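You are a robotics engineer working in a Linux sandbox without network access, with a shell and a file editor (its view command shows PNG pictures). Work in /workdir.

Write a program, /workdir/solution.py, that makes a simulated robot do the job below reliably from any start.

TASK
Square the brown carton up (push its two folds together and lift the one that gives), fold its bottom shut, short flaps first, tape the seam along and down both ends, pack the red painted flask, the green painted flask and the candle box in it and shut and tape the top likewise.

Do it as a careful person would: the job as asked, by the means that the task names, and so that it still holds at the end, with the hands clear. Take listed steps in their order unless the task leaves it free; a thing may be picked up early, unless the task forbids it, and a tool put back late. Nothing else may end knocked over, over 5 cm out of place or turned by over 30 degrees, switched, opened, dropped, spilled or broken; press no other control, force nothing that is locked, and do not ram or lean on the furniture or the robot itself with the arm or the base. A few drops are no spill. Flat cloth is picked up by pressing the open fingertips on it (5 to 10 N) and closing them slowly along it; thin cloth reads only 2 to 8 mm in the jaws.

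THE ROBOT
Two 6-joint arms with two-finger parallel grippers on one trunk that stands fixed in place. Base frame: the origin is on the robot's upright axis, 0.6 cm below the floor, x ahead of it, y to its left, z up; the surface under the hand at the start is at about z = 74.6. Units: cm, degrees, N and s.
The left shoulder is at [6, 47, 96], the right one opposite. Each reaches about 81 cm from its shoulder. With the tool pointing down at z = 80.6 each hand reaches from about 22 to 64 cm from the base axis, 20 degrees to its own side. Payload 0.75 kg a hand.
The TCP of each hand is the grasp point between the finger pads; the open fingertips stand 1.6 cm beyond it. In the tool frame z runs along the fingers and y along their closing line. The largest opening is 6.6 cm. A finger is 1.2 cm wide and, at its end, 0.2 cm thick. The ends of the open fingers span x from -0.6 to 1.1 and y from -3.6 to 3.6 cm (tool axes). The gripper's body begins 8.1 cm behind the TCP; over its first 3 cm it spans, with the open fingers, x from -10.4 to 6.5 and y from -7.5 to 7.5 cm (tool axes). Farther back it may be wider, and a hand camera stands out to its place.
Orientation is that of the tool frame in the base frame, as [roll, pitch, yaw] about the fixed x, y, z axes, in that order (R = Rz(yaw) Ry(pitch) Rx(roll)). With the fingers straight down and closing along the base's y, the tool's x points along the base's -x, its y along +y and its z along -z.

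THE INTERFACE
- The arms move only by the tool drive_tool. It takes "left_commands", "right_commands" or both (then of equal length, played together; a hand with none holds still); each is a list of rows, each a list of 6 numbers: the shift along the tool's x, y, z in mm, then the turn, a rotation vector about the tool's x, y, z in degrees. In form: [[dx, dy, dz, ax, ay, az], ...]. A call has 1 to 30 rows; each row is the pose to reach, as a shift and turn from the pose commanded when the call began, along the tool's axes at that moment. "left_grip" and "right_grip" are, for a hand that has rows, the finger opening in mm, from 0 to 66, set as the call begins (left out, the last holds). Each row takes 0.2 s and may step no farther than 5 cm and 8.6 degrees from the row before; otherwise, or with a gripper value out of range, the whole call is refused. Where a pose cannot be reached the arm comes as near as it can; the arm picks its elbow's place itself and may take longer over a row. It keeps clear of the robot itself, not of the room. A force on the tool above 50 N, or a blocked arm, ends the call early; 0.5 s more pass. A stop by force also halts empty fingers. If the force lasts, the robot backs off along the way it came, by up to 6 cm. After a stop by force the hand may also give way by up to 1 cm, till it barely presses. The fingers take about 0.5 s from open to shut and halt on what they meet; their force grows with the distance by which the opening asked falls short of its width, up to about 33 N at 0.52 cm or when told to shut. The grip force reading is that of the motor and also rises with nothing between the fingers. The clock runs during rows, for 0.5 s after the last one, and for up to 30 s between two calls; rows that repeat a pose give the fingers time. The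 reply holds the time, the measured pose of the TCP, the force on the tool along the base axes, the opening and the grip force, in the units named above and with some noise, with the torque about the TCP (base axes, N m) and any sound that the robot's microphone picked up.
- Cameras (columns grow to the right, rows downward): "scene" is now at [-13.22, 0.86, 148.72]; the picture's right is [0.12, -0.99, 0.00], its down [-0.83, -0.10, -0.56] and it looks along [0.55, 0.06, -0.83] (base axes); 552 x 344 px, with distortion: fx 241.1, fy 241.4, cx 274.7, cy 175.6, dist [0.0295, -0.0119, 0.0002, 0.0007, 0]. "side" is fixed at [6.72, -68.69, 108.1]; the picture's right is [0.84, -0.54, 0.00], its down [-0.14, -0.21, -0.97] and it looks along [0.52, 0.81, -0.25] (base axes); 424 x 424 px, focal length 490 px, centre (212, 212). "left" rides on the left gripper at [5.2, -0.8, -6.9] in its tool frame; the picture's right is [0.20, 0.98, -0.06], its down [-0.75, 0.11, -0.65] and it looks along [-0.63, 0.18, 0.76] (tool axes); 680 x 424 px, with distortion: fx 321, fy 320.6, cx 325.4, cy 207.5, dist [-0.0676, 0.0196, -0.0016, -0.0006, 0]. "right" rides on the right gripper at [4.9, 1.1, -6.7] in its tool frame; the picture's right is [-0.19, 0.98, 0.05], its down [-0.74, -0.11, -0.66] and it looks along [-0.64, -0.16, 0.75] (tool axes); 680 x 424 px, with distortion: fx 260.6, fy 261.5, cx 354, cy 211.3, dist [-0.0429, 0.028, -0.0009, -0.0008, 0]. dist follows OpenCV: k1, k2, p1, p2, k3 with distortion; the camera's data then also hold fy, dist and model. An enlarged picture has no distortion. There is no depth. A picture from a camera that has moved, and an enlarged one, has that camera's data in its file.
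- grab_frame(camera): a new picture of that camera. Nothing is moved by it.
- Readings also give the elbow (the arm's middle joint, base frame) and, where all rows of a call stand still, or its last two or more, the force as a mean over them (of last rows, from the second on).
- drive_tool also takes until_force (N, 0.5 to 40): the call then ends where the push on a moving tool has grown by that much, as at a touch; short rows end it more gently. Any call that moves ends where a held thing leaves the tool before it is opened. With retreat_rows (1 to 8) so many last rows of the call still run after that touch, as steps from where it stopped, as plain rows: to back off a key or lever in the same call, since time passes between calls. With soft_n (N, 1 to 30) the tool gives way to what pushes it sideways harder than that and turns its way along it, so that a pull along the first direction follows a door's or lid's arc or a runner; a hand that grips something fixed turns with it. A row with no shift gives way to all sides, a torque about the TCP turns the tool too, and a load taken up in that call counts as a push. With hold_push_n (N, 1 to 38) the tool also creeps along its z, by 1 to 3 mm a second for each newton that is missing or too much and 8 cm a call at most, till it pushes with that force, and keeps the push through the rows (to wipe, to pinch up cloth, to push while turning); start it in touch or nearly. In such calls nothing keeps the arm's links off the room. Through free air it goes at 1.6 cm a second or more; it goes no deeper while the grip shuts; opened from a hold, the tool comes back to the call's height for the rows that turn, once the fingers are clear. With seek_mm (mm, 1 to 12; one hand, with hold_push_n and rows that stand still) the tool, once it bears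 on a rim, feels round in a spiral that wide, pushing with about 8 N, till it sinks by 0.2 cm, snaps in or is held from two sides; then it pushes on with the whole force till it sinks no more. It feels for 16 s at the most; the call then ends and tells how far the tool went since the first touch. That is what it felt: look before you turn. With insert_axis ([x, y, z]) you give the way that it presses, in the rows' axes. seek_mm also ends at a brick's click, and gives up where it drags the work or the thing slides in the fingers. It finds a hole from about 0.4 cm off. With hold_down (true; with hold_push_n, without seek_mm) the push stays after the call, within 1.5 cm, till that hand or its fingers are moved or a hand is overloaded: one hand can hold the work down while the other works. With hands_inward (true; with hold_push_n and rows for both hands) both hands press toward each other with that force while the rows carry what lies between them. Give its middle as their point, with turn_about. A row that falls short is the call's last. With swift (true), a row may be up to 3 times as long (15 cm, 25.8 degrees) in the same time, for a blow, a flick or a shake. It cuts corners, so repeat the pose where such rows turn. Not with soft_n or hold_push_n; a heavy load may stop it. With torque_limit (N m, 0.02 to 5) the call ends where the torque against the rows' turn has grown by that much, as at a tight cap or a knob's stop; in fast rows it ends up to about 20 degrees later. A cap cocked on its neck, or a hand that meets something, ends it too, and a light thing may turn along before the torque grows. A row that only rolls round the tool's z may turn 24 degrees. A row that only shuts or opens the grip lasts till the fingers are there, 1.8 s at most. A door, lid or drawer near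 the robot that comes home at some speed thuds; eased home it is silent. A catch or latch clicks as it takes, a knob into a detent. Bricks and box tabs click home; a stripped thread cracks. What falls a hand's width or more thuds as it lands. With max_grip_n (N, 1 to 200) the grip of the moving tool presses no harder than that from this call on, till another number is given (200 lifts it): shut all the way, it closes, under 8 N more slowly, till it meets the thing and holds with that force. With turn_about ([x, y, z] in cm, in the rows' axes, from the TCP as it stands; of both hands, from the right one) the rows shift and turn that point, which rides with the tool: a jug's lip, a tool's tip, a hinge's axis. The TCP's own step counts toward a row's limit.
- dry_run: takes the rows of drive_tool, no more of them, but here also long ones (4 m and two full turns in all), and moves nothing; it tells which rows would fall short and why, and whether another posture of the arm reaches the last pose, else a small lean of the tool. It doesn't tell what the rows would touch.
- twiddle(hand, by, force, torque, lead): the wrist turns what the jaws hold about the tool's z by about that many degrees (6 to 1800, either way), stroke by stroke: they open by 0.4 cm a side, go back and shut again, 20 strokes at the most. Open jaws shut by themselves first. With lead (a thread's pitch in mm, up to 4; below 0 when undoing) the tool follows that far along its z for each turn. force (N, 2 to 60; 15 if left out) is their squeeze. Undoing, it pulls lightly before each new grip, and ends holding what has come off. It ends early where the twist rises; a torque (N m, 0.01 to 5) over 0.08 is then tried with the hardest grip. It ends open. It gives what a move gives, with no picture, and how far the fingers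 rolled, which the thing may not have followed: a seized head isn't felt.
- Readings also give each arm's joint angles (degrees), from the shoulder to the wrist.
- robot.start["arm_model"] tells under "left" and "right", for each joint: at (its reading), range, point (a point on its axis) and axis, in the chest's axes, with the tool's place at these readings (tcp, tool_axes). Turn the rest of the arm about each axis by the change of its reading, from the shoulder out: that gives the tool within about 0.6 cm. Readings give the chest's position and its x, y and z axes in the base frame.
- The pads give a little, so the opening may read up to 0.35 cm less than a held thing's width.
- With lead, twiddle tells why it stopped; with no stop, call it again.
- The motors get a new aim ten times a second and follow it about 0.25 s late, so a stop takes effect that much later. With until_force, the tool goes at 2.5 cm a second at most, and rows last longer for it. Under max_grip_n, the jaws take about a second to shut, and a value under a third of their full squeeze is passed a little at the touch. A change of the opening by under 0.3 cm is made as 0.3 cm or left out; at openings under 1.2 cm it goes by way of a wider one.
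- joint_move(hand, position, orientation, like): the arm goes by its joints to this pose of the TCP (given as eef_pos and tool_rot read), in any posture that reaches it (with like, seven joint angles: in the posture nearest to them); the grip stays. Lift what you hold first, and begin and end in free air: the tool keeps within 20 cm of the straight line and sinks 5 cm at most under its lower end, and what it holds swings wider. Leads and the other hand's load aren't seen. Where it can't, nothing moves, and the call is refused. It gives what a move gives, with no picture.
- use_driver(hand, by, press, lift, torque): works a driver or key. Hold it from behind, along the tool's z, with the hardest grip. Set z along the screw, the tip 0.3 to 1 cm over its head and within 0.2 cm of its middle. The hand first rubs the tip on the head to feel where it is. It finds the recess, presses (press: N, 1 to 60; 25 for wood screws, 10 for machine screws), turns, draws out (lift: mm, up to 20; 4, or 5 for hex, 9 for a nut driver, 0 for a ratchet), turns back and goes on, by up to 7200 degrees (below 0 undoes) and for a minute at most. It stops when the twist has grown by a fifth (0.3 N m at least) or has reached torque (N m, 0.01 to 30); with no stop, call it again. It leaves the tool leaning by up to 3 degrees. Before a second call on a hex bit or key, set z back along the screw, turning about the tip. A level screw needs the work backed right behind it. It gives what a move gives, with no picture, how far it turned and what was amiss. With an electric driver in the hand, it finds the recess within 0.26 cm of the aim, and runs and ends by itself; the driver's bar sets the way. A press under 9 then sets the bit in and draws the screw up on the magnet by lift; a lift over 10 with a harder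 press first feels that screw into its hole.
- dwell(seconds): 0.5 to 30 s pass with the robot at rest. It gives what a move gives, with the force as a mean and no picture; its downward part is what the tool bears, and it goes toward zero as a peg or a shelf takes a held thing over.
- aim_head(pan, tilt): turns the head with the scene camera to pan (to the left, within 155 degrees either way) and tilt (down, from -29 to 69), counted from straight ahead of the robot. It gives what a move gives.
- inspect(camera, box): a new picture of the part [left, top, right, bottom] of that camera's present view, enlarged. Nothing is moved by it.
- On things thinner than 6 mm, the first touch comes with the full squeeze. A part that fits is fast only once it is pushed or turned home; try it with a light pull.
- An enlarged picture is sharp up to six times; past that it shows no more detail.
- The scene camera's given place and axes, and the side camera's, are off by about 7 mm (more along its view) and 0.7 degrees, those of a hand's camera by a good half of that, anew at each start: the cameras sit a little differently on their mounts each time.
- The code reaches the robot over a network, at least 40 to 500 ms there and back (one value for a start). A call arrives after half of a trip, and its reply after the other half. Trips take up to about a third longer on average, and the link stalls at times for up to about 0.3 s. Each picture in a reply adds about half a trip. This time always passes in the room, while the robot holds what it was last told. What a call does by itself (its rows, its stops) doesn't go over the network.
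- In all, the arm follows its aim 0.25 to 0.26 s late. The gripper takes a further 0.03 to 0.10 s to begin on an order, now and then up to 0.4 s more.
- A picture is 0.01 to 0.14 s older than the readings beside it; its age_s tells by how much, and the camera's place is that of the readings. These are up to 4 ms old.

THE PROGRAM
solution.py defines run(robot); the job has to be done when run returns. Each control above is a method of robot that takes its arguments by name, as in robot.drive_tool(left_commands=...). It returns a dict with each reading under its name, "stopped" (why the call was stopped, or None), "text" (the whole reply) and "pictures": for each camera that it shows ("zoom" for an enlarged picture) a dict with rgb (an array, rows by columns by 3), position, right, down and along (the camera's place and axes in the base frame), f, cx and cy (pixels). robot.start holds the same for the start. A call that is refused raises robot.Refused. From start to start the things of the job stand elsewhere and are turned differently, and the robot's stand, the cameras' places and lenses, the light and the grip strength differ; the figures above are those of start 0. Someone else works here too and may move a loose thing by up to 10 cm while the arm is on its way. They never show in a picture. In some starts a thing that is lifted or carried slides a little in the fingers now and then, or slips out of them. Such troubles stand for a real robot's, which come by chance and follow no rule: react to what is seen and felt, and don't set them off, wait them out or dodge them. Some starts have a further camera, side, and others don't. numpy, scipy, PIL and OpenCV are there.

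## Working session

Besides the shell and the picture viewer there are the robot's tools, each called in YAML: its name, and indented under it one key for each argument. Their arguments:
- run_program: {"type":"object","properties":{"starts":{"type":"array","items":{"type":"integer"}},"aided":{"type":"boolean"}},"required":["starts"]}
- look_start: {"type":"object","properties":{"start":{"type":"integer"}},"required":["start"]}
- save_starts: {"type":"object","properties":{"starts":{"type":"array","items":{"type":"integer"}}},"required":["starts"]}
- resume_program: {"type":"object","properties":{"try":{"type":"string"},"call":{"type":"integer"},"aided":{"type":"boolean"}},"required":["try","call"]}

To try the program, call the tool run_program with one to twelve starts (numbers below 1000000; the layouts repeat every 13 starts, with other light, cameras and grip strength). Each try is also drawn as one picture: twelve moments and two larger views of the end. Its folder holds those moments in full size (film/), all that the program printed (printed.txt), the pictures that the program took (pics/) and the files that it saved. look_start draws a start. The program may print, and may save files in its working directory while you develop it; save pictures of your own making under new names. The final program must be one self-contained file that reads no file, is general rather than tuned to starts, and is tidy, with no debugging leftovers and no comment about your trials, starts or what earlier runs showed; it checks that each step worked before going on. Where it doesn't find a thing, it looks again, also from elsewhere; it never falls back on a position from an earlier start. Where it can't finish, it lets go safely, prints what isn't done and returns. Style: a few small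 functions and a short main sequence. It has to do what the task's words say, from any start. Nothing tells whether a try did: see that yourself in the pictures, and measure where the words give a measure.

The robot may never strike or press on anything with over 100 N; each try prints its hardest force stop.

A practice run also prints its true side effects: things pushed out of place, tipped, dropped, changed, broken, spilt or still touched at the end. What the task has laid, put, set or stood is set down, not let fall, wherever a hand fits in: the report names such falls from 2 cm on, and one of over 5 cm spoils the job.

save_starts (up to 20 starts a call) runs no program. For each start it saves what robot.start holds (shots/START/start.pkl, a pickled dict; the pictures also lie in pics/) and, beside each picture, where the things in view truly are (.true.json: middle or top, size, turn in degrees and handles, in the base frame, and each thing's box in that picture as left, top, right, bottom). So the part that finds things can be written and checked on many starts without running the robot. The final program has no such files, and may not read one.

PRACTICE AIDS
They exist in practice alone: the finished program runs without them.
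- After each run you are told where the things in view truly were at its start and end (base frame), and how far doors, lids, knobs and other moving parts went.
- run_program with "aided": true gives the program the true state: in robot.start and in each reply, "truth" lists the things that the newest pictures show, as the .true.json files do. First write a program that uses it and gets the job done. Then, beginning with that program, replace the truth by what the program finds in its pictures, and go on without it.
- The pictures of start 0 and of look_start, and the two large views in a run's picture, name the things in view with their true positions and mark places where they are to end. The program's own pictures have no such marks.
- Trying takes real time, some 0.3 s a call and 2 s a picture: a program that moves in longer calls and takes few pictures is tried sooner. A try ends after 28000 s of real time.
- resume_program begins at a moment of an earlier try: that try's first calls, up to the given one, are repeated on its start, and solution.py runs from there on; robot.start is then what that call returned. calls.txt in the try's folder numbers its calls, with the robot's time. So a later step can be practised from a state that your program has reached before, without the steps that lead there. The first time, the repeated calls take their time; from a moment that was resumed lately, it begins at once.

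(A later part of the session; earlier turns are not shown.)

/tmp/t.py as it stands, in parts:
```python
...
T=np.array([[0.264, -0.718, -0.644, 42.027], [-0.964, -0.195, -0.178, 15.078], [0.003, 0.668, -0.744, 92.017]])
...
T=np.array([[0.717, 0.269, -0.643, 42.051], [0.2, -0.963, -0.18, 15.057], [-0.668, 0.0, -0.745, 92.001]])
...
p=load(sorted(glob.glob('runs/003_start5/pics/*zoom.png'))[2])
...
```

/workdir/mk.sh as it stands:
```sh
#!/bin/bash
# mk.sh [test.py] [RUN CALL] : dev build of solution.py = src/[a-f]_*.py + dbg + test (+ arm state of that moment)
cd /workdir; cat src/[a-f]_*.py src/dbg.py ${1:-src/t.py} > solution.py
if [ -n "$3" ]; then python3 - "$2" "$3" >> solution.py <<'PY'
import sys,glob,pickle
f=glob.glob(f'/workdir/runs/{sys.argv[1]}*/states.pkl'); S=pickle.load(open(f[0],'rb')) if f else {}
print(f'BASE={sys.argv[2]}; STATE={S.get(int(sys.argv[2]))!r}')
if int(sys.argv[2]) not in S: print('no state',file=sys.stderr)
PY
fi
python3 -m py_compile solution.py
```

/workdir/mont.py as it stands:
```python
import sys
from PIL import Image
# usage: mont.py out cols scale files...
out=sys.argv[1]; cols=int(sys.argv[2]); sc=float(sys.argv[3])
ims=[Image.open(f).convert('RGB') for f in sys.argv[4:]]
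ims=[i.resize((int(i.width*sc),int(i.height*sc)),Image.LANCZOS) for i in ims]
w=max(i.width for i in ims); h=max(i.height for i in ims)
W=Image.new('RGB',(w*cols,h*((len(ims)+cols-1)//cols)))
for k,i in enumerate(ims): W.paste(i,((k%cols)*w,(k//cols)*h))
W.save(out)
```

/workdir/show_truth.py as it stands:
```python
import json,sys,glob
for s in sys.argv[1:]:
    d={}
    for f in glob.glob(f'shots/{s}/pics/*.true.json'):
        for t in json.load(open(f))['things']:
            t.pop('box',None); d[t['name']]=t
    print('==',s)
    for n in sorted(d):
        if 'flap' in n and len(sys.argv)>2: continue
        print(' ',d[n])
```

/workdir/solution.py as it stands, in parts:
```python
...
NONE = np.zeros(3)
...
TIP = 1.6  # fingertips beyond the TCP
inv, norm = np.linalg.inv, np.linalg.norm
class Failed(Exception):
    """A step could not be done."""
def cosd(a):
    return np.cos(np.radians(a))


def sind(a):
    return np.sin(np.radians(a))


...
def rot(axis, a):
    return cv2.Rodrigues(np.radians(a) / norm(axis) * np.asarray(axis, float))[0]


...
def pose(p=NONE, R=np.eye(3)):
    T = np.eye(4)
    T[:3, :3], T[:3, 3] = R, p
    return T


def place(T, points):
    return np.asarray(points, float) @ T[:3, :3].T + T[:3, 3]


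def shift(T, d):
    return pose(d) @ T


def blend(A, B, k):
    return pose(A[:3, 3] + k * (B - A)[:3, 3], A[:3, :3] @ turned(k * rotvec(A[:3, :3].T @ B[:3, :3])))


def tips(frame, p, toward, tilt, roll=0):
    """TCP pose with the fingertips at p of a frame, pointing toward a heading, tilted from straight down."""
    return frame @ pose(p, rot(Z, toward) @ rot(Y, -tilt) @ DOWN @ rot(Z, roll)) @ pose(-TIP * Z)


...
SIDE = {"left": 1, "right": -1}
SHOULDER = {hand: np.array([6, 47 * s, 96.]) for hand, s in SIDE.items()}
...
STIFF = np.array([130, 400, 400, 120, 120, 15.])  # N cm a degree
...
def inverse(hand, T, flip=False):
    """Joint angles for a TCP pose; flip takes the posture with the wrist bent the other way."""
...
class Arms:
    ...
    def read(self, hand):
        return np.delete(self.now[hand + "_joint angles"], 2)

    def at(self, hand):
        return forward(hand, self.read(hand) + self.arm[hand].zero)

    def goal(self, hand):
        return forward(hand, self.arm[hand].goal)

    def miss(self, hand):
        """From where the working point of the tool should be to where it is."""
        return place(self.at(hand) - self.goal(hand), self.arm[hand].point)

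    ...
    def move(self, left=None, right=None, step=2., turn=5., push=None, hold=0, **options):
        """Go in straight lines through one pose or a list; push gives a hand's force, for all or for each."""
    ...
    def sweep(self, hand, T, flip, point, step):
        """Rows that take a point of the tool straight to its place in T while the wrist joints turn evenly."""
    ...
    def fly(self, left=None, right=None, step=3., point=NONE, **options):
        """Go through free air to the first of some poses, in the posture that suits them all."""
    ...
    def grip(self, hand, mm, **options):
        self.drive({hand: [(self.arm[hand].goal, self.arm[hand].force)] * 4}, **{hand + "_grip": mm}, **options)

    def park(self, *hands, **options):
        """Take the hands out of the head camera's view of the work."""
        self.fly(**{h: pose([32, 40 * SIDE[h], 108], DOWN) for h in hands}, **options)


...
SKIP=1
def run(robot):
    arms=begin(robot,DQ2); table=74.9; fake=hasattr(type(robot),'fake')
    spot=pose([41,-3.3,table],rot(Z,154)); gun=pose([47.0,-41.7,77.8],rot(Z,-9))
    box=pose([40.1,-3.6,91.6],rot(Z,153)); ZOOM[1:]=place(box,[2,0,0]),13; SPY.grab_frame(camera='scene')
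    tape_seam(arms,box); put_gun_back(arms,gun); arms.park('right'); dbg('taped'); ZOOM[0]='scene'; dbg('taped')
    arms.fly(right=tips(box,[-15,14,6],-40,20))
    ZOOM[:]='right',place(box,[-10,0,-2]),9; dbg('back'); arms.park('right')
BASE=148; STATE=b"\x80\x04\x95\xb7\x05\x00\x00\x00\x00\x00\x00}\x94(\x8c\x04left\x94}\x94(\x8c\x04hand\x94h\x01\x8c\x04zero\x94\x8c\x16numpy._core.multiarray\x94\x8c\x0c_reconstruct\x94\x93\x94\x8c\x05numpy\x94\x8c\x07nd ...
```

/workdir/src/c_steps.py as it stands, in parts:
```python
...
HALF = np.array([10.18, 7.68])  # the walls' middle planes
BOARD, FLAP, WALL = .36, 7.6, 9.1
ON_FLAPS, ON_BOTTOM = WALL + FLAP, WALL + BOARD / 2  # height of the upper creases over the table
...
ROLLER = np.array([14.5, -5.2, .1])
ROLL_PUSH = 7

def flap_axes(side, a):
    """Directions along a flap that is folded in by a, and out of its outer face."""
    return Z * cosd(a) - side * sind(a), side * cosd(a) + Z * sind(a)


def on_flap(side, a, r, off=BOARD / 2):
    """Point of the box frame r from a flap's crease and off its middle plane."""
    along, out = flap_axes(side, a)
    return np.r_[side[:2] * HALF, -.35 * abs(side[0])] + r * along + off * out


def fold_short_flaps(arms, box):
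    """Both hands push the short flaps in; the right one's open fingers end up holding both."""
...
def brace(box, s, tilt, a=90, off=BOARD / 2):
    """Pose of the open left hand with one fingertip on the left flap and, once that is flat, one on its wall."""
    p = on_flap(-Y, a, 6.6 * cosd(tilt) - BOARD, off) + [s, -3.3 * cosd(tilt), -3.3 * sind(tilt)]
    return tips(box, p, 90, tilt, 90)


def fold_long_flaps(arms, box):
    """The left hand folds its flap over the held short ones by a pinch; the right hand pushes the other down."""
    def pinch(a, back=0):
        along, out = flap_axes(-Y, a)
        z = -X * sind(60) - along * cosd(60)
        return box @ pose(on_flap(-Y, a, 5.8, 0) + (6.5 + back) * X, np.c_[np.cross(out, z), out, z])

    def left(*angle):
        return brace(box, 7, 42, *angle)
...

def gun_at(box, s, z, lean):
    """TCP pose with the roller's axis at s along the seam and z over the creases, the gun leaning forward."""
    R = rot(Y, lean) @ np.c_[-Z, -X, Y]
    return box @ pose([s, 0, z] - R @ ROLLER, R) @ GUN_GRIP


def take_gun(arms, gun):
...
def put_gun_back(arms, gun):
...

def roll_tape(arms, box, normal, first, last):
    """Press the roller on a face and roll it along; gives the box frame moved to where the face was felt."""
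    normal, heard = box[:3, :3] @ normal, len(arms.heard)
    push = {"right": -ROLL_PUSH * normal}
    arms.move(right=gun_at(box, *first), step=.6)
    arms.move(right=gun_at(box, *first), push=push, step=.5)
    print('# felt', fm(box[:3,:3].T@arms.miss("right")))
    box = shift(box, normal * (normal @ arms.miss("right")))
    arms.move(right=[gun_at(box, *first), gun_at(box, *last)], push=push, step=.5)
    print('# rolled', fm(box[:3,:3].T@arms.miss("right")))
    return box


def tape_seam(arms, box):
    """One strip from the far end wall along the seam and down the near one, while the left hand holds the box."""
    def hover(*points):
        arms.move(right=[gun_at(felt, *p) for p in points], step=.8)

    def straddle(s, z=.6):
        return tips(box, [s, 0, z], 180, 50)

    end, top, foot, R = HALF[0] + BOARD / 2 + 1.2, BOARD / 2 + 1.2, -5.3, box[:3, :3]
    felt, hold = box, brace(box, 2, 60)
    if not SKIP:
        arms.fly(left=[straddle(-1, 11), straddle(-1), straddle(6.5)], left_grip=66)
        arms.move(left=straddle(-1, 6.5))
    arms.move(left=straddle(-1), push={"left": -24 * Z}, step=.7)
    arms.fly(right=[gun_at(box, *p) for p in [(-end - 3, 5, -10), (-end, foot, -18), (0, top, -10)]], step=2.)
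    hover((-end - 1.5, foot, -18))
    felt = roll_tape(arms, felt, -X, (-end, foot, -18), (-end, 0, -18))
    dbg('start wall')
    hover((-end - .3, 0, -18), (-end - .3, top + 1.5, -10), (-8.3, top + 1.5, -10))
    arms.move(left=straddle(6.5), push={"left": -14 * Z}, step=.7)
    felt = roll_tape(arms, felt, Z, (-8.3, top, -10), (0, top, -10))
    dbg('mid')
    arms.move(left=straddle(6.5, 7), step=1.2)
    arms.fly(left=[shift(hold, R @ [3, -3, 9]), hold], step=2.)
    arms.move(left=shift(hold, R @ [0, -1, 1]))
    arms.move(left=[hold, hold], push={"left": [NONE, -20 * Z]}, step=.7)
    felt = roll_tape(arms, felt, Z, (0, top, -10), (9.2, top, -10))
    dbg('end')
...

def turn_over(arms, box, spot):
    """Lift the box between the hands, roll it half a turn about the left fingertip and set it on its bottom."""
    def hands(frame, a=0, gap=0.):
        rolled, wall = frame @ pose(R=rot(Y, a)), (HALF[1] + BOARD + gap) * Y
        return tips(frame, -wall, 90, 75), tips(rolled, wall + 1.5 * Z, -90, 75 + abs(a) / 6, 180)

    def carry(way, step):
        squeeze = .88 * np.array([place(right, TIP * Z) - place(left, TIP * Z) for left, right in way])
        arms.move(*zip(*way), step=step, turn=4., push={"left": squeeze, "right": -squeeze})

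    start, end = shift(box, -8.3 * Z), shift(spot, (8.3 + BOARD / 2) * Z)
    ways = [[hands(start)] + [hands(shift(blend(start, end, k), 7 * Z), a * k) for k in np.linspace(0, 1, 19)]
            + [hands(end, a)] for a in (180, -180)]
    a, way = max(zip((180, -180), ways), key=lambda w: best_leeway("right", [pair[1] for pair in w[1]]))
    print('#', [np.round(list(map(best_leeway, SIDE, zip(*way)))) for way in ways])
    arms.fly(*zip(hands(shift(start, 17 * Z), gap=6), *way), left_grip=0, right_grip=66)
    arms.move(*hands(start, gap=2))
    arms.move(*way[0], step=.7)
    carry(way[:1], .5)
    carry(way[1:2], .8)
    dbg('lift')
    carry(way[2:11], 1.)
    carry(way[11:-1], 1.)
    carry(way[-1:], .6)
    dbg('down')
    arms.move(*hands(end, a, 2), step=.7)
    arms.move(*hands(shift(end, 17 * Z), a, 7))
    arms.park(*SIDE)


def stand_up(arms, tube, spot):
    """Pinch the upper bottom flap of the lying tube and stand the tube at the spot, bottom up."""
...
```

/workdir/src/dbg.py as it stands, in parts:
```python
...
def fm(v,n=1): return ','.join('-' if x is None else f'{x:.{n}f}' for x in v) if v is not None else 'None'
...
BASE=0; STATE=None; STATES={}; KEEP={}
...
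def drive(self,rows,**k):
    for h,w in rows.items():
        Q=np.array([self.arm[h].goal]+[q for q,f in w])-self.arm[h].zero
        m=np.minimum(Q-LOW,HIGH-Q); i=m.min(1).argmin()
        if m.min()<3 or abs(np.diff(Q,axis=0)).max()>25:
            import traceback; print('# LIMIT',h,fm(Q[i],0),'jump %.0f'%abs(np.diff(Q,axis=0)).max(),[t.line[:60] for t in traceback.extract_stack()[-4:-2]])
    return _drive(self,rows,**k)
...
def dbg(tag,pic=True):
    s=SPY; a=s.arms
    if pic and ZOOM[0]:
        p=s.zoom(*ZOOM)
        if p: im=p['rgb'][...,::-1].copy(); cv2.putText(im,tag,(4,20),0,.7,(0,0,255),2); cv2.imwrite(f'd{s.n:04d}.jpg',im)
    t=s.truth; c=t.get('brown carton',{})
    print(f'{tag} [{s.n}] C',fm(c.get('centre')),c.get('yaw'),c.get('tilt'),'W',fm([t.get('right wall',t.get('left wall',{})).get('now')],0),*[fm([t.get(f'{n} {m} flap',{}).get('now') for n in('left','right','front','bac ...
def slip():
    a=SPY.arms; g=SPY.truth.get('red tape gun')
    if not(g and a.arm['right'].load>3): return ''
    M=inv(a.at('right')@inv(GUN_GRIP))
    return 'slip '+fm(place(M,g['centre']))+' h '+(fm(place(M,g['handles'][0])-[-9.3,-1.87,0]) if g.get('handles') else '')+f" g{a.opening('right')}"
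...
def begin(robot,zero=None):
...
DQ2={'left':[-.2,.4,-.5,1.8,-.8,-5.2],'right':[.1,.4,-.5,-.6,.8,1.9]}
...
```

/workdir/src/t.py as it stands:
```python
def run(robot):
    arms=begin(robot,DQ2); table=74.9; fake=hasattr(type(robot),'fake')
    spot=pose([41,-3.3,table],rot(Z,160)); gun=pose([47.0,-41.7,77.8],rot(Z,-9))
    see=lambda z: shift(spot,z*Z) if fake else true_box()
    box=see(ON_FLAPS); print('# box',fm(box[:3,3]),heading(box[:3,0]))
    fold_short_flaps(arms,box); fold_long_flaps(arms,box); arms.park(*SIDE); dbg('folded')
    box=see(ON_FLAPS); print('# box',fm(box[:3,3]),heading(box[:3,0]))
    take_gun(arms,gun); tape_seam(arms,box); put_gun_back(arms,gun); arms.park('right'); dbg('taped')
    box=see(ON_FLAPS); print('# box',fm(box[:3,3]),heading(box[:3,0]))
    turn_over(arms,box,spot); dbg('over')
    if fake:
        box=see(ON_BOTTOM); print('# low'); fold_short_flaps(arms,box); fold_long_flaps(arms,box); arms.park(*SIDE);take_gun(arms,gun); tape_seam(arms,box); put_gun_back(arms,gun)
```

View /workdir/start0/pics/000_scene.png

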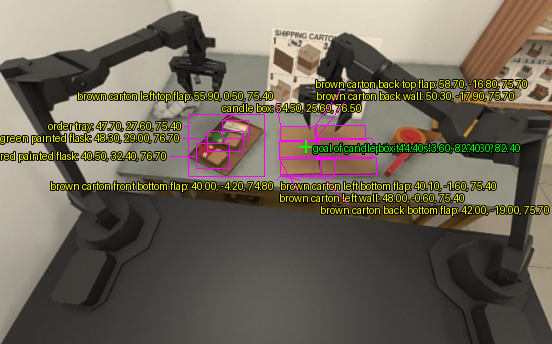

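```bash
cd /workdir && ls runs/056_start2 runs/051_start2 runs/032_start2 runs/031_start2; python3 show_truth.py 2 | cut -c1-400; cat last.sh; cat runs/056_start2/printed.txt | cut -c1-250
```

```text
runs/031_start2:
calls.txt
film
film.png
first.pkl
klog.txt
last.pkl
pics
printed.txt
solution.py

runs/032_start2:
calls.txt
film
film.png
first.pkl
klog.txt
last.pkl
pics
printed.txt
solution.py

runs/051_start2:
calls.txt
d0168.jpg
d0172.jpg
d0180.jpg
d0182.jpg
d0193.jpg
film
film.png
first.pkl
last.pkl
pics
printed.txt
solution.py
states.pkl

runs/056_start2:
calls.txt
d0158.jpg
d0164.jpg
d0173.jpg
d0176.jpg
d0181.jpg
d0183.jpg
d0194.jpg
d0195.jpg
d0198.jpg
film
film.png
pics
printed.txt
solution.py
states.pkl
== 2
  {'name': 'brown carton', 'centre': [45.2, -2.1, 75.1], 'size': [20.0, 9.1, 0.4], 'yaw': -90.0, 'tilt': 0, 'foot_top_z': [74.9, 75.3]}
  {'name': 'brown carton back bottom flap', 'centre': [36.7, -17.1, 76.0], 'handles': [[33.7, -20.3, 76.0]], 'moves': 'turns', 'axis': [-0.01, -1.0, 0.0], 'pivot': [40.5, -17.1, 76.0], 'now': 0.0, 'shut_open': [90.0, 0.0]}
  {'name': 'brown carton back top flap', 'centre': [53.5, -17.2, 76.0], 'handles': [[56.5, -17.2, 76.0]], 'moves': 'turns', 'axis': [0.01, 1.0, 0.0], 'pivot': [49.7, -17.2, 76.0], 'now': 0.0, 'shut_open': [90.0, 0.0]}
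  {'name': 'brown carton back wall', 'centre': [45.1, -17.1, 76.0], 'moves': 'turns', 'axis': [-1.0, 0.01, 0.0], 'pivot': [45.0, -27.1, 75.8], 'now': 178.0, 'shut_open': [90.0, 0.0]}
  {'name': 'brown carton front bottom flap', 'centre': [36.8, -2.1, 75.1], 'handles': [[33.9, 1.2, 75.1]], 'moves': 'turns', 'axis': [0.01, 1.0, 0.0], 'pivot': [40.6, -2.1, 75.1], 'now': 0.0, 'shut_open': [90.0, 0.0]}
  {'name': 'brown carton front top flap', 'centre': [53.6, -2.2, 75.1], 'handles': [[56.6, -2.2, 75.1]], 'moves': 'turns', 'axis': [-0.01, -1.0, 0.0], 'pivot': [49.8, -2.2, 75.1], 'now': 0.0, 'shut_open': [90.0, 0.0]}
  {'name': 'brown carton inside', 'top': [41.2, -2.1, 82.8], 'size': [18.8, 13.8], 'yaw': -90.0}
  {'name': 'brown carton left bottom flap', 'centre': [37.2, 0.4, 75.8], 'handles': [[34.2, -2.0, 75.8]], 'moves': 'turns', 'axis': [-0.01, -1.0, 0.03], 'pivot': [41.0, 0.4, 75.8], 'now': 0.0, 'shut_open': [90.0, 0.0]}
  {'name': 'brown carton left top flap', 'centre': [53.2, 0.3, 75.8], 'handles': [[56.2, 0.3, 75.8]], 'moves': 'turns', 'axis': [0.01, 1.0, -0.03], 'pivot': [49.4, 0.3, 75.8], 'now': 0.0, 'shut_open': [90.0, 0.0]}
  {'name': 'brown carton left wall', 'centre': [45.2, 0.4, 75.8], 'moves': 'turns', 'axis': [-1.0, 0.01, 0.0], 'pivot': [45.2, -7.1, 75.8], 'now': 2.0, 'shut_open': [90.0, 0.0]}
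  {'name': 'brown carton right bottom flap', 'centre': [37.1, -19.6, 75.4], 'handles': [[34.1, -17.2, 75.3]], 'moves': 'turns', 'axis': [0.01, 1.0, -0.03], 'pivot': [40.9, -19.6, 75.4], 'now': -0.0, 'shut_open': [90.0, 0.0]}
  {'name': 'candle box', 'centre': [57.5, 23.0, 77.0], 'size': [9.1, 4.6, 3.2], 'yaw': -122.0, 'tilt': 0, 'foot_top_z': [75.5, 78.6]}
  {'name': 'checked cloth', 'centre': [71.2, 49.9, 77.0], 'corners': [[63.5, 56.5, 75.9], [70.6, 42.0, 75.6], [78.2, 43.0, 75.8], [71.8, 60.6, 75.6]], 'top_z': 80.4, 'own_corners': [[78.0, 49.3, 78.0], [76.5, 41.9, 75.1], [77.1, 43.8, 77.8], [67.5, 60.9, 75.0]], 'lies_open': 0.22}
  {'name': 'green painted flask', 'centre': [41.1, 27.8, 77.1], 'size': [12.4, 5.7, 3.2], 'yaw': -84.0, 'tilt': 0, 'foot_top_z': [75.5, 78.7]}
  {'name': 'order tray', 'centre': [49.0, 24.3, 75.8], 'size': [20.1, 27.4, 1.8], 'yaw': -99.0, 'tilt': 0, 'foot_top_z': [74.9, 76.7]}
  {'name': 'red painted flask', 'centre': [49.3, 22.9, 77.1], 'size': [12.4, 5.7, 3.2], 'yaw': 73.0, 'tilt': 0, 'foot_top_z': [75.5, 78.7]}
#!/bin/bash
# last.sh cols scale [glob] [run]: montage of a run's debug pictures into /tmp/a.png
d=$(ls -d /workdir/runs/${4}* | sort -V | tail -1)
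python3 /workdir/mont.py /tmp/a.png $1 $2 $(eval ls $d/${3:-d*.jpg} | sort -V)
# felt 1.0,-0.1,0.3
# rolled 1.3,0.0,0.2
start wall [158] C 43.6,3.3,87.1 153.0 90 W 90 90,90,90,90 -,-0,-,-1 e-0.1,0.1,-0.2 e-0.4,0.4,-0.2 slip 0.4,0.5,-1.4 h 0.9,-0.6,1.1 g2.38 
# felt -1.8,0.5,-1.4
# rolled -6.8,1.2,-1.9
mid [164] C 42.4,3.4,87.9 153.0 91 W 90 90,90,90,90 -,-0,-,1 e-0.4,0.2,-0.0 e3.0,-2.7,-1.1 slip 0.1,1.0,-1.1 h 0.9,-0.9,1.0 g2.59 
# felt -1.3,0.5,-0.9
# rolled -7.8,0.7,-2.0
end [173] C 35.2,6.7,87.1 160.0 90 W 89 90,90,90,52 0,-0,-,2 e0.2,-0.2,-0.3 e3.7,-2.4,-1.1 slip 0.2,1.3,-0.9 h 1.2,-0.8,1.1 g2.66 
corner [176] C 35.2,6.7,87.1 160.0 90 W 89 90,90,90,52 0,-0,-,1 e0.1,-0.3,-0.3 e0.1,0.0,0.5 slip 1.2,0.5,-0.0 h 1.2,0.1,0.4 g2.38 
# felt -4.3,0.1,2.6
# rolled -5.8,-0.0,5.5
far wall [181] C 35.2,6.7,87.1 160.0 90 W 89 90,90,90,52 0,-0,-,1 e0.1,-0.3,-0.4 e2.8,-0.8,1.8 slip 0.8,1.2,-0.5 h 1.4,-0.5,0.8 g2.48 
cut [183] C 35.2,6.7,87.1 160.0 90 W 89 90,90,90,46 0,-0,-,1 e0.1,-0.3,-0.4 e0.1,0.1,0.2 slip 1.7,0.1,0.5 h 1.6,0.4,0.4 g2.23 
taped [194] C 33.8,5.8,87.1 172.0 90 W 89 88,87,52,42 0,-0,-,-0 e0.2,-0.1,-0.0 e0.0,0.1,-0.0  
taped [195] C 33.8,5.8,87.1 172.0 90 W 89 88,87,52,42 0,-0,-,-0 e0.2,-0.1,-0.0 e0.0,0.1,-0.0  
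back [198] C 33.8,5.8,87.1 172.0 90 W 89 88,87,52,42 0,-0,-,-0 e0.2,-0.1,-0.0 e0.1,0.0,-0.2  
```

```bash
cd /workdir && cp src/c_steps.py dev/c_steps_v1.py && python3 - <<'EOF'
import re
s=open('src/c_steps.py').read()
a=s.index('def fold_long_flaps'); b=s.index('def gun_at')
s=s[:a]+'''def straddle(box, s, up=0., a=90):
    """Pose of the open left hand with one fingertip on the left flap and, once that is flat, one on the right."""
    return tips(box, on_flap(-Y, a, HALF[1] - 3.3 + (90 - a) / 30) + [s, 3.3, up], 180, 12)


def fold_long_flaps(arms, box):
    """The left hand folds its flap over the held short ones, the right hand the other; the left one holds both."""
    def pinch(a, back=0):
        along, out = flap_axes(-Y, a)
        z = -X * sind(60) - along * cosd(60)
        return box @ pose(on_flap(-Y, a, 5.8, 0) + (6.5 + back) * X, np.c_[np.cross(out, z), out, z])

    def left(*angle):
        return brace(box, 7, 42, *angle)

    def right(a, off=.6, up=0):
        return tips(box, on_flap(Y, a, 6.4 - a / 45, off) + [2, 0, up], -80, 55)

    R = box[:3, :3]
    arms.fly(left=[pinch(0, 8), pinch(62)], left_grip=45)
    arms.move(left=pinch(0), step=1.)
    arms.grip("left", 0)
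    A = [15, 30, 45, 62]
    arms.move(left=[pinch(a) for a in A], push={"left": [-4 * R @ sum(flap_axes(-Y, a)) for a in A]}, step=.7)
    dbg('long 1')
    arms.move(left=pinch(36), step=.7)
    arms.grip("left", 30)
    arms.move(left=pinch(36, 8))
    arms.fly(left=[shift(left(15, 2), 7 * R[:, 0]), left(90)], left_grip=66)
    arms.move(left=left(15, 2))
    A = [30, 45, 60, 75, 90]
    arms.move(left=[left(a) for a in A], push={"left": [(30 - a) / 8 * R @ flap_axes(-Y, a)[1] for a in A]}, step=.7)
    arms.move(left=left(90), push={"left": -12 * Z}, step=.7)
    dbg('long 1 flat')
    arms.move(right=tips(box, [-3, 2, 10], -90, 20))
    arms.fly(right=[right(0, 2.5, 5), right(90)], right_grip=0)
    arms.move(right=right(0, 2.5))
    A = [0, 7, 15, 30, 45, 60, 75, 90]
    push = np.array([-min(6, a / 2) * R @ flap_axes(Y, a)[1] for a in A])
    arms.move(left(90), [right(a) for a in A], step=.6, push={"left": -push * [1, 1, 0] - 12 * Z, "right": push})
    arms.move(right=right(90), push={"right": -10 * Z})
    dbg('both flat')
    arms.move(left=[left(a) for a in (90, 70, 50, 30)] + [shift(left(30), 4 * Z)], step=1.)
    arms.fly(left=[straddle(box, 7, 3, 25), straddle(box, 7)], step=1.5, point=TIP * Z)
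    dbg('over')
    A = [25, 45, 60, 75, 90]
    arms.move(left=[straddle(box, 7, 0, a) for a in A], push={"left": [(25 - a) / 10 * Z for a in A]}, step=.7)
    arms.move(left=straddle(box, 7), push={"left": -HOLD_DOWN * Z})
    dbg('straddle')
    arms.move(right=shift(right(90), R @ [-4, 9, 7]), step=1.2)


'''+s[b:]
a=s.index('def roll_tape'); b=s.index('def turn_over')
s=s[:a]+'''def roll_tape(arms, box, normal, first, last):
    """Press the roller on a face and roll it along; gives the box frame moved to where the face was felt."""
    normal = box[:3, :3] @ normal
    push, left = {"right": -ROLL_PUSH * normal}, None
    if normal[2] < .5:
        push["left"], left = .6 * ROLL_PUSH * normal - HOLD_DOWN * Z, arms.goal("left")
    arms.move(right=gun_at(box, *first), step=.6)
    for k in RAMP:
        arms.move(left, gun_at(box, *first), push={"right": -k * normal, "left": .6*k*normal-HOLD_DOWN*Z}, step=.5)
        dbg(f'push {k} miss {fm(box[:3,:3].T@arms.miss("right"))} F {real_force():.1f}', False)
    for k in .25,.5,.75,1:
        arms.move(left, gun_at(box, *(np.array(first)*(1-k)+k*np.array(last))), push=push, step=.5)
        dbg(f'roll {k} miss {fm(box[:3,:3].T@arms.miss("right"))} F {real_force():.1f}', k==1)
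        if norm(arms.miss("right")) > 2.5: raise Failed("the roller left the seam")
    arms.move(left, gun_at(box, *last), push={"left": -HOLD_DOWN * Z}, step=.5)
    return box


def tape_seam(arms, box):
    """One strip from the far end wall along the seam and down the near one, while the left hand holds the box."""
    def hover(*points):
        arms.move(right=[gun_at(felt, *p) for p in points], step=.8)

    end, top, foot, felt = HALF[0] + BOARD / 2 + 1.2, BOARD / 2 + 1.2, -4.3, box
    back, along, ahead = -45, -15, 60
    arms.fly(right=[gun_at(box, *p) for p in [(-end - 3, 5, along), (-end, foot, back), (9, top, along)]], step=2.)
    hover((-end - 2, foot, back))
    felt = roll_tape(arms, felt, -X, (-end, foot, back), (-end, -.6, back))
    hover((-end - .5, -.6, back), (-end - .5, top + 1.5, along), (-8.5, top + 1.5, along))
    felt = roll_tape(arms, felt, Z, (-8.5, top, along), (0, top, along))
    arms.move(left=shift(straddle(box, 10, 6), -4 * box[:3, 1]), step=1.2)
    arms.park("left")
    felt = roll_tape(arms, felt, Z, (0, top, along), (9, top, along))
    hover((9, top + 1.5, along))
    arms.drive({"right": arms.sweep("right", gun_at(felt, end + 1.2, top + 1, ahead), True, arms.arm["right"].point, 1.)})
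    hover((end + 1.2, -.8, ahead))
    dbg('corner')
    arms.fly(left=[straddle(box, -4, 6), straddle(box, -4)])
    arms.move(left=[straddle(box, -4)] * 2, push={"left": [NONE, -HOLD_DOWN * Z]}, step=.8)
    felt = roll_tape(arms, felt, X, (end, -.8, ahead), (end, foot, ahead))
    hover((end + 2, foot, ahead))
    arms.move(left=straddle(box, -4, 6), step=1.2)
    arms.park("left")
    hover((end + 6, top + 6, 45))
    dbg('cut')


'''+s[b:]
s=s.replace("ROLL_PUSH = 7","ROLL_PUSH, HOLD_DOWN = 7, 18\nRAMP=[7]")
s=s.replace('''    def hands(frame, a=0, gap=0.):
        rolled, wall = frame @ pose(R=rot(Y, a)), (HALF[1] + BOARD + gap) * Y
        return tips(frame, -wall, 90, 75), tips(rolled, wall + 1.5 * Z, -90, 75 + abs(a) / 6, 180)
''','''    def hands(frame, a=0, gap=0.):
        rolled, wall = frame @ pose(R=rot(Y, SGN * a)), (HALF[1] + BOARD + gap) * Y
        return tips(frame, -wall, 90, 75), tips(rolled, wall + 1.5 * Z, -90, 75 + a / 6, 180 - SGN * 20)
''')
a=s.index('    ways = [[hands(start)]'); b=s.index('    arms.fly(*zip(hands(shift(start, 17')
s=s[:a]+'''    a = 180
    way = [hands(start)] + [hands(shift(blend(start, end, k), 7 * Z), a * k) for k in np.linspace(0, 1, 19)]
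    way.append(hands(end, a))
'''+s[b:]
s=s.replace("RAMP=[7]","RAMP=[7]; SGN=1")
open('src/c_steps.py','w').write(s)
d=open('src/dbg.py').read()
d=d.replace("def slip():","""def real_force(h='right'):
    a=SPY.arms; arm=a.arm[h]; p=place(a.at(h),arm.point)-SHOULDER[h]
    return (inverse(h,arm.sent,arm.goal[4]<0)[0]-a.read(h)[0])*STIFF[0]/norm(p[:2])
def slip():""")
d=d.replace("""        if m.min()<3 or""","""        import traceback; st=[t for t in traceback.extract_stack() if t.filename.endswith('solution.py') or 'solution' in t.filename]
        if len(st)>1: key=(st[1].name,h); o=MARGIN.get(key,np.full(7,999.)); MARGIN[key]=np.minimum(o,np.r_[m.min(0),abs(Q[:,4]).min()])
        if m.min()<3 or""").replace("BASE=0;","MARGIN={}; BASE=0;")
open('src/dbg.py','w').write(d)
open('src/t_reach.py','w').write('''
def run(robot):
  global SGN
  for x,y,az,table in CASES:
   for h in ON_FLAPS,ON_BOTTOM:
    arms=begin(robot,DQ2); MARGIN.clear(); arms.park(*SIDE)
    spot=pose([x,y,table],rot(Z,az)); gun=pose([47.0,-41.7,table+2.9],rot(Z,-9)); box=shift(spot,h*Z)
    if h>10: stand_up(arms,pose([x+4,-2,table+7.9],rot(Z,-90)),spot)
    fold_short_flaps(arms,box); fold_long_flaps(arms,box); take_gun(arms,gun); tape_seam(arms,box); put_gun_back(arms,gun); arms.park('right')
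    if h>10: turn_over(arms,box,spot)
    print('#',x,y,az,table,h,*[f'{k[0]}:{k[1][0]} '+' '.join(f'q{i}={v[i]:.0f}' for i in range(6) if v[i]<[10,10,28,12,10,12][i])+';' for k,v in MARGIN.items() if (v[:6]<[10,10,28,12,10,12]).any()])
CASES=[(41,-3.3,147,74.9),(41,-2,147,74.9),(38.5,-3.3,150,74),(36,-3.3,152,73)]
''')
EOF
./mk.sh src/t_reach.py && python3 fake.py | cut -c1-420
```

```text
# 33.820825994481
# LIMIT left 55,58,14,-6,99,26 jump 11 ['fold_short_flaps(arms,box); fold_long_flaps(arms,box); take_', 'arms.fly(left=[straddle(box, -4, 6), straddle(box, -4)])']
# ROW left 6.4 64 ['fold_short_flaps(arms,box); fold_long_flaps(arms,box); take_', 'arms.fly(left=[straddle(box, -4, 6), straddle(box, -4)])']
# LIMIT left 56,64,14,-6,99,26 jump 1 ['fold_short_flaps(arms,box); fold_long_flaps(arms,box); take_', 'arms.move(left=[straddle(box, -4)] * 2, push={"left": [NONE,']
# LIMIT left 56,62,14,-6,94,27 jump 0 ['felt = roll_tape(arms, felt, X, (end, -.8, ahead), (end, foo', 'arms.move(left, gun_at(box, *first), push={"right": -k * nor']
# LIMIT left 56,62,14,-6,94,27 jump 0 ['felt = roll_tape(arms, felt, X, (end, -.8, ahead), (end, foo', 'arms.move(left, gun_at(box, *(np.array(first)*(1-k)+k*np.arr']
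# LIMIT left 56,62,14,-6,94,27 jump 0 ['felt = roll_tape(arms, felt, X, (end, -.8, ahead), (end, foo', 'arms.move(left, gun_at(box, *(np.array(first)*(1-k)+k*np.arr']
# LIMIT left 56,62,14,-6,94,27 jump 0 ['felt = roll_tape(arms, felt, X, (end, -.8, ahead), (end, foo', 'arms.move(left, gun_at(box, *(np.array(first)*(1-k)+k*np.arr']
# LIMIT left 56,62,14,-6,94,27 jump 0 ['felt = roll_tape(arms, felt, X, (end, -.8, ahead), (end, foo', 'arms.move(left, gun_at(box, *(np.array(first)*(1-k)+k*np.arr']
# LIMIT left 56,62,14,-6,94,27 jump 0 ['felt = roll_tape(arms, felt, X, (end, -.8, ahead), (end, foo', 'arms.move(left, gun_at(box, *last), push={"left": -HOLD_DOWN']
# LIMIT left 56,61,14,-6,95,27 jump 1 ['fold_short_flaps(arms,box); fold_long_flaps(arms,box); take_', 'arms.move(left=straddle(box, -4, 6), step=1.2)']
# LIMIT left 56,57,14,-6,99,26 jump 13 ['arms.park("left")', 'self.fly(**{h: pose([32, 40 * SIDE[h], 108], DOWN) for h in ']
# LIMIT left 25,68,47,71,91,-111 jump 3 ['if h>10: turn_over(arms,box,spot)', 'arms.move(*hands(start, gap=2))']
# LIMIT left 25,68,47,71,91,-111 jump 1 ['if h>10: turn_over(arms,box,spot)', 'arms.move(*way[0], step=.7)']
# LIMIT left 27,67,49,72,89,-111 jump 0 ['carry(way[:1], .5)', 'arms.move(*zip(*way), step=step, turn=4., push={"left": sque']
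# LIMIT left 27,67,49,72,89,-111 jump 1 ['carry(way[1:2], .8)', 'arms.move(*zip(*way), step=step, turn=4., push={"left": sque']
# LIMIT right 51,21,140,180,64,-65 jump 5 ['carry(way[2:11], 1.)', 'arms.move(*zip(*way), step=step, turn=4., push={"left": sque']
# LIMIT right 44,21,138,162,57,-181 jump 356 ['carry(way[11:-1], 1.)', 'arms.move(*zip(*way), step=step, turn=4., push={"left": sque']
# LIMIT left 27,67,49,72,89,-111 jump 1 ['carry(way[-1:], .6)', 'arms.move(*zip(*way), step=step, turn=4., push={"left": sque']
# LIMIT left 25,68,47,71,91,-111 jump 0 ['if h>10: turn_over(arms,box,spot)', 'arms.move(*hands(end, a, 2), step=.7)']
# LIMIT left 25,68,47,71,91,-111 jump 3 ['if h>10: turn_over(arms,box,spot)', 'arms.move(*hands(shift(end, 17 * Z), a, 7))']
# LIMIT right 41,-11,149,154,34,177 jump 5 ['if h>10: turn_over(arms,box,spot)', 'arms.move(*hands(shift(end, 17 * Z), a, 7))']
# LIMIT right 41,-11,149,154,34,177 jump 3 ['arms.park(*SIDE)', 'self.fly(**{h: pose([32, 40 * SIDE[h], 108], DOWN) for h in ']
# 41 -3.3 147 74.9 16.7 fold_short_flaps:r q2=27; tape_seam:l q1=6 q2=-8; turn_over:l q1=2 q2=16; turn_over:r q2=27 q3=-5 q5=-6;
# LIMIT left 56,68,14,-6,93,27 jump 12 ['fold_short_flaps(arms,box); fold_long_flaps(arms,box); take_', 'arms.fly(left=[straddle(box, -4, 6), straddle(box, -4)])']
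# ROW left 5.4 65 ['fold_short_flaps(arms,box); fold_long_flaps(arms,box); take_', 'arms.fly(left=[straddle(box, -4, 6), straddle(box, -4)])']
# LIMIT left 56,68,14,-6,93,27 jump 1 ['fold_short_flaps(arms,box); fold_long_flaps(arms,box); take_', 'arms.move(left=[straddle(box, -4)] * 2, push={"left": [NONE,']
# LIMIT left 56,68,14,-6,88,27 jump 0 ['felt = roll_tape(arms, felt, X, (end, -.8, ahead), (end, foo', 'arms.move(left, gun_at(box, *first), push={"right": -k * nor']
# LIMIT left 56,68,14,-6,88,27 jump 0 ['felt = roll_tape(arms, felt, X, (end, -.8, ahead), (end, foo', 'arms.move(left, gun_at(box, *(np.array(first)*(1-k)+k*np.arr']
# LIMIT left 56,68,14,-6,88,27 jump 0 ['felt = roll_tape(arms, felt, X, (end, -.8, ahead), (end, foo', 'arms.move(left, gun_at(box, *(np.array(first)*(1-k)+k*np.arr']
# LIMIT left 56,68,14,-6,88,27 jump 0 ['felt = roll_tape(arms, felt, X, (end, -.8, ahead), (end, foo', 'arms.move(left, gun_at(box, *(np.array(first)*(1-k)+k*np.arr']
# LIMIT left 56,68,14,-6,88,27 jump 0 ['felt = roll_tape(arms, felt, X, (end, -.8, ahead), (end, foo', 'arms.move(left, gun_at(box, *(np.array(first)*(1-k)+k*np.arr']
# LIMIT left 56,68,14,-6,88,27 jump 0 ['felt = roll_tape(arms, felt, X, (end, -.8, ahead), (end, foo', 'arms.move(left, gun_at(box, *last), push={"left": -HOLD_DOWN']
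# LIMIT left 56,68,14,-6,88,27 jump 1 ['fold_short_flaps(arms,box); fold_long_flaps(arms,box); take_', 'arms.move(left=straddle(box, -4, 6), step=1.2)']
# LIMIT left 56,63,14,-6,93,27 jump 13 ['arms.park("left")', 'self.fly(**{h: pose([32, 40 * SIDE[h], 108], DOWN) for h in ']
# 41 -3.3 147 74.9 9.28 fold_long_flaps:l q5=4; tape_seam:l q1=2 q2=-8;
# 33.820825994481
# LIMIT left 54,58,14,-6,99,25 jump 9 ['fold_short_flaps(arms,box); fold_long_flaps(arms,box); take_', 'arms.fly(left=[straddle(box, -4, 6), straddle(box, -4)])']
# ROW left 5.0 51 ['fold_short_flaps(arms,box); fold_long_flaps(arms,box); take_', 'arms.fly(left=[straddle(box, -4, 6), straddle(box, -4)])']
# LIMIT left 55,63,14,-6,100,26 jump 1 ['fold_short_flaps(arms,box); fold_long_flaps(arms,box); take_', 'arms.move(left=[straddle(box, -4)] * 2, push={"left": [NONE,']
# LIMIT left 55,62,14,-6,94,26 jump 0 ['felt = roll_tape(arms, felt, X, (end, -.8, ahead), (end, foo', 'arms.move(left, gun_at(box, *first), push={"right": -k * nor']
# LIMIT left 55,62,14,-6,94,26 jump 0 ['felt = roll_tape(arms, felt, X, (end, -.8, ahead), (end, foo', 'arms.move(left, gun_at(box, *(np.array(first)*(1-k)+k*np.arr']
# LIMIT left 55,62,14,-6,94,26 jump 0 ['felt = roll_tape(arms, felt, X, (end, -.8, ahead), (end, foo', 'arms.move(left, gun_at(box, *(np.array(first)*(1-k)+k*np.arr']
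# LIMIT left 55,62,14,-6,94,26 jump 0 ['felt = roll_tape(arms, felt, X, (end, -.8, ahead), (end, foo', 'arms.move(left, gun_at(box, *(np.array(first)*(1-k)+k*np.arr']
# LIMIT left 55,62,14,-6,94,26 jump 0 ['felt = roll_tape(arms, felt, X, (end, -.8, ahead), (end, foo', 'arms.move(left, gun_at(box, *(np.array(first)*(1-k)+k*np.arr']
# LIMIT left 55,62,14,-6,94,26 jump 0 ['felt = roll_tape(arms, felt, X, (end, -.8, ahead), (end, foo', 'arms.move(left, gun_at(box, *last), push={"left": -HOLD_DOWN']
# LIMIT left 55,61,14,-6,95,26 jump 1 ['fold_short_flaps(arms,box); fold_long_flaps(arms,box); take_', 'arms.move(left=straddle(box, -4, 6), step=1.2)']
# LIMIT left 55,56,14,-6,100,26 jump 13 ['arms.park("left")', 'self.fly(**{h: pose([32, 40 * SIDE[h], 108], DOWN) for h in ']
# LIMIT right 52,18,137,180,55,-49 jump 359 ['carry(way[2:11], 1.)', 'arms.move(*zip(*way), step=step, turn=4., push={"left": sque']
# LIMIT right 45,22,136,164,56,-182 jump 356 ['carry(way[11:-1], 1.)', 'arms.move(*zip(*way), step=step, turn=4., push={"left": sque']
# LIMIT right 44,-9,147,158,33,174 jump 5 ['if h>10: turn_over(arms,box,spot)', 'arms.move(*hands(shift(end, 17 * Z), a, 7))']
# LIMIT right 44,-9,147,158,33,174 jump 3 ['arms.park(*SIDE)', 'self.fly(**{h: pose([32, 40 * SIDE[h], 108], DOWN) for h in ']
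# 41 -2 147 74.9 16.7 fold_short_flaps:r q2=22; fold_long_flaps:r q2=26; tape_seam:l q1=7 q2=-8; turn_over:l q1=4 q2=19; turn_over:r q2=28 q3=-5 q5=-7;
# LIMIT left 55,65,14,-6,93,26 jump 11 ['fold_short_flaps(arms,box); fold_long_flaps(arms,box); take_', 'arms.fly(left=[straddle(box, -4, 6), straddle(box, -4)])']
# LIMIT left 55,65,14,-6,93,26 jump 2 ['fold_short_flaps(arms,box); fold_long_flaps(arms,box); take_', 'arms.move(left=[straddle(box, -4)] * 2, push={"left": [NONE,']
# LIMIT left 55,67,17,-6,86,27 jump 0 ['felt = roll_tape(arms, felt, X, (end, -.8, ahead), (end, foo', 'arms.move(left, gun_at(box, *first), push={"right": -k * nor']
# LIMIT left 55,67,17,-6,86,27 jump 0 ['felt = roll_tape(arms, felt, X, (end, -.8, ahead), (end, foo', 'arms.move(left, gun_at(box, *(np.array(first)*(1-k)+k*np.arr']
# LIMIT left 55,67,17,-6,86,27 jump 0 ['felt = roll_tape(arms, felt, X, (end, -.8, ahead), (end, foo', 'arms.move(left, gun_at(box, *(np.array(first)*(1-k)+k*np.arr']
# LIMIT left 55,67,17,-6,86,27 jump 0 ['felt = roll_tape(arms, felt, X, (end, -.8, ahead), (end, foo', 'arms.move(left, gun_at(box, *(np.array(first)*(1-k)+k*np.arr']
# LIMIT left 55,67,17,-6,86,27 jump 0 ['felt = roll_tape(arms, felt, X, (end, -.8, ahead), (end, foo', 'arms.move(left, gun_at(box, *(np.array(first)*(1-k)+k*np.arr']
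# LIMIT left 55,67,17,-6,86,27 jump 0 ['felt = roll_tape(arms, felt, X, (end, -.8, ahead), (end, foo', 'arms.move(left, gun_at(box, *last), push={"left": -HOLD_DOWN']
# LIMIT left 55,68,14,-6,88,27 jump 3 ['fold_short_flaps(arms,box); fold_long_flaps(arms,box); take_', 'arms.move(left=straddle(box, -4, 6), step=1.2)']
# LIMIT left 55,63,14,-6,93,26 jump 13 ['arms.park("left")', 'self.fly(**{h: pose([32, 40 * SIDE[h], 108], DOWN) for h in ']
# 41 -2 147 74.9 9.28 fold_long_flaps:l q5=6; tape_seam:l q1=2 q2=-8;
# 32.942804079936366
# LIMIT left 57,57,14,-7,99,31 jump 9 ['fold_short_flaps(arms,box); fold_long_flaps(arms,box); take_', 'arms.fly(left=[straddle(box, -4, 6), straddle(box, -4)])']
# ROW left 5.4 55 ['fold_short_flaps(arms,box); fold_long_flaps(arms,box); take_', 'arms.fly(left=[straddle(box, -4, 6), straddle(box, -4)])']
# LIMIT left 58,62,14,-7,99,31 jump 1 ['fold_short_flaps(arms,box); fold_long_flaps(arms,box); take_', 'arms.move(left=[straddle(box, -4)] * 2, push={"left": [NONE,']
# LIMIT left 58,62,14,-7,94,32 jump 0 ['felt = roll_tape(arms, felt, X, (end, -.8, ahead), (end, foo', 'arms.move(left, gun_at(box, *first), push={"right": -k * nor']
# LIMIT left 58,62,14,-7,94,32 jump 0 ['felt = roll_tape(arms, felt, X, (end, -.8, ahead), (end, foo', 'arms.move(left, gun_at(box, *(np.array(first)*(1-k)+k*np.arr']
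# LIMIT left 58,62,14,-7,94,32 jump 0 ['felt = roll_tape(arms, felt, X, (end, -.8, ahead), (end, foo', 'arms.move(left, gun_at(box, *(np.array(first)*(1-k)+k*np.arr']
# LIMIT left 58,62,14,-7,94,32 jump 0 ['felt = roll_tape(arms, felt, X, (end, -.8, ahead), (end, foo', 'arms.move(left, gun_at(box, *(np.array(first)*(1-k)+k*np.arr']
# LIMIT left 58,62,14,-7,94,32 jump 0 ['felt = roll_tape(arms, felt, X, (end, -.8, ahead), (end, foo', 'arms.move(left, gun_at(box, *(np.array(first)*(1-k)+k*np.arr']
# LIMIT left 58,62,14,-7,94,32 jump 0 ['felt = roll_tape(arms, felt, X, (end, -.8, ahead), (end, foo', 'arms.move(left, gun_at(box, *last), push={"left": -HOLD_DOWN']
# LIMIT left 58,62,14,-7,95,32 jump 1 ['fold_short_flaps(arms,box); fold_long_flaps(arms,box); take_', 'arms.move(left=straddle(box, -4, 6), step=1.2)']
# LIMIT left 58,57,14,-7,99,31 jump 13 ['arms.park("left")', 'self.fly(**{h: pose([32, 40 * SIDE[h], 108], DOWN) for h in ']
# LIMIT right 12,19,137,-96,8,113 jump 25 ['fold_short_flaps(arms,box); fold_long_flaps(arms,box); take_', 'arms.move(right=shift(G, 12 * Z))']
# LIMIT right 52,22,143,178,68,-65 jump 5 ['carry(way[2:11], 1.)', 'arms.move(*zip(*way), step=step, turn=4., push={"left": sque']
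# LIMIT right 44,23,141,159,62,-179 jump 357 ['carry(way[11:-1], 1.)', 'arms.move(*zip(*way), step=step, turn=4., push={"left": sque']
# LIMIT right 41,-12,152,150,38,178 jump 6 ['if h>10: turn_over(arms,box,spot)', 'arms.move(*hands(shift(end, 17 * Z), a, 7))']
# LIMIT right 41,-12,152,150,38,178 jump 3 ['arms.park(*SIDE)', 'self.fly(**{h: pose([32, 40 * SIDE[h], 108], DOWN) for h in ']
# 38.5 -3.3 150 74 16.7 tape_seam:l q1=8 q2=-8; turn_over:l q1=10; turn_over:r q2=24 q3=-3 q5=-4;
# LIMIT left 58,65,14,-7,93,32 jump 10 ['fold_short_flaps(arms,box); fold_long_flaps(arms,box); take_', 'arms.fly(left=[straddle(box, -4, 6), straddle(box, -4)])']
# LIMIT left 58,65,14,-7,93,32 jump 5 ['fold_short_flaps(arms,box); fold_long_flaps(arms,box); take_', 'arms.move(left=[straddle(box, -4)] * 2, push={"left": [NONE,']
# LIMIT left 58,66,14,-7,90,32 jump 4 ['fold_short_flaps(arms,box); fold_long_flaps(arms,box); take_', 'arms.move(left=straddle(box, -4, 6), step=1.2)']
# LIMIT left 58,64,14,-7,93,32 jump 12 ['arms.park("left")', 'self.fly(**{h: pose([32, 40 * SIDE[h], 108], DOWN) for h in ']
# LIMIT right 12,19,137,-96,8,113 jump 25 ['fold_short_flaps(arms,box); fold_long_flaps(arms,box); take_', 'arms.move(right=shift(G, 12 * Z))']
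# 38.5 -3.3 150 74 9.28 fold_long_flaps:l q5=5; tape_seam:l q1=4 q2=-8;
# 31.67165081682198
# LIMIT left 60,60,14,-8,99,35 jump 11 ['fold_short_flaps(arms,box); fold_long_flaps(arms,box); take_', 'arms.fly(left=[straddle(box, -4, 6), straddle(box, -4)])']
# LIMIT left 60,60,14,-8,99,35 jump 6 ['fold_short_flaps(arms,box); fold_long_flaps(arms,box); take_', 'arms.move(left=[straddle(box, -4)] * 2, push={"left": [NONE,']
# LIMIT left 60,61,14,-8,96,36 jump 7 ['fold_short_flaps(arms,box); fold_long_flaps(arms,box); take_', 'arms.move(left=straddle(box, -4, 6), step=1.2)']
# LIMIT left 60,57,14,-8,99,35 jump 13 ['arms.park("left")', 'self.fly(**{h: pose([32, 40 * SIDE[h], 108], DOWN) for h in ']
# LIMIT right 55,23,145,179,72,-65 jump 4 ['carry(way[2:11], 1.)', 'arms.move(*zip(*way), step=step, turn=4., push={"left": sque']
# LIMIT right 46,24,143,159,66,-180 jump 357 ['carry(way[11:-1], 1.)', 'arms.move(*zip(*way), step=step, turn=4., push={"left": sque']
# LIMIT right 42,-12,155,151,40,176 jump 6 ['if h>10: turn_over(arms,box,spot)', 'arms.move(*hands(shift(end, 17 * Z), a, 7))']
# LIMIT right 42,-12,155,151,40,176 jump 3 ['arms.park(*SIDE)', 'self.fly(**{h: pose([32, 40 * SIDE[h], 108], DOWN) for h in ']
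# 36 -3.3 152 73 16.7 tape_seam:l q1=9 q2=-8; turn_over:r q2=21 q3=-4 q5=-5;
# 36 -3.3 152 73 9.28 fold_long_flaps:l q5=6; tape_seam:l q2=9;
```

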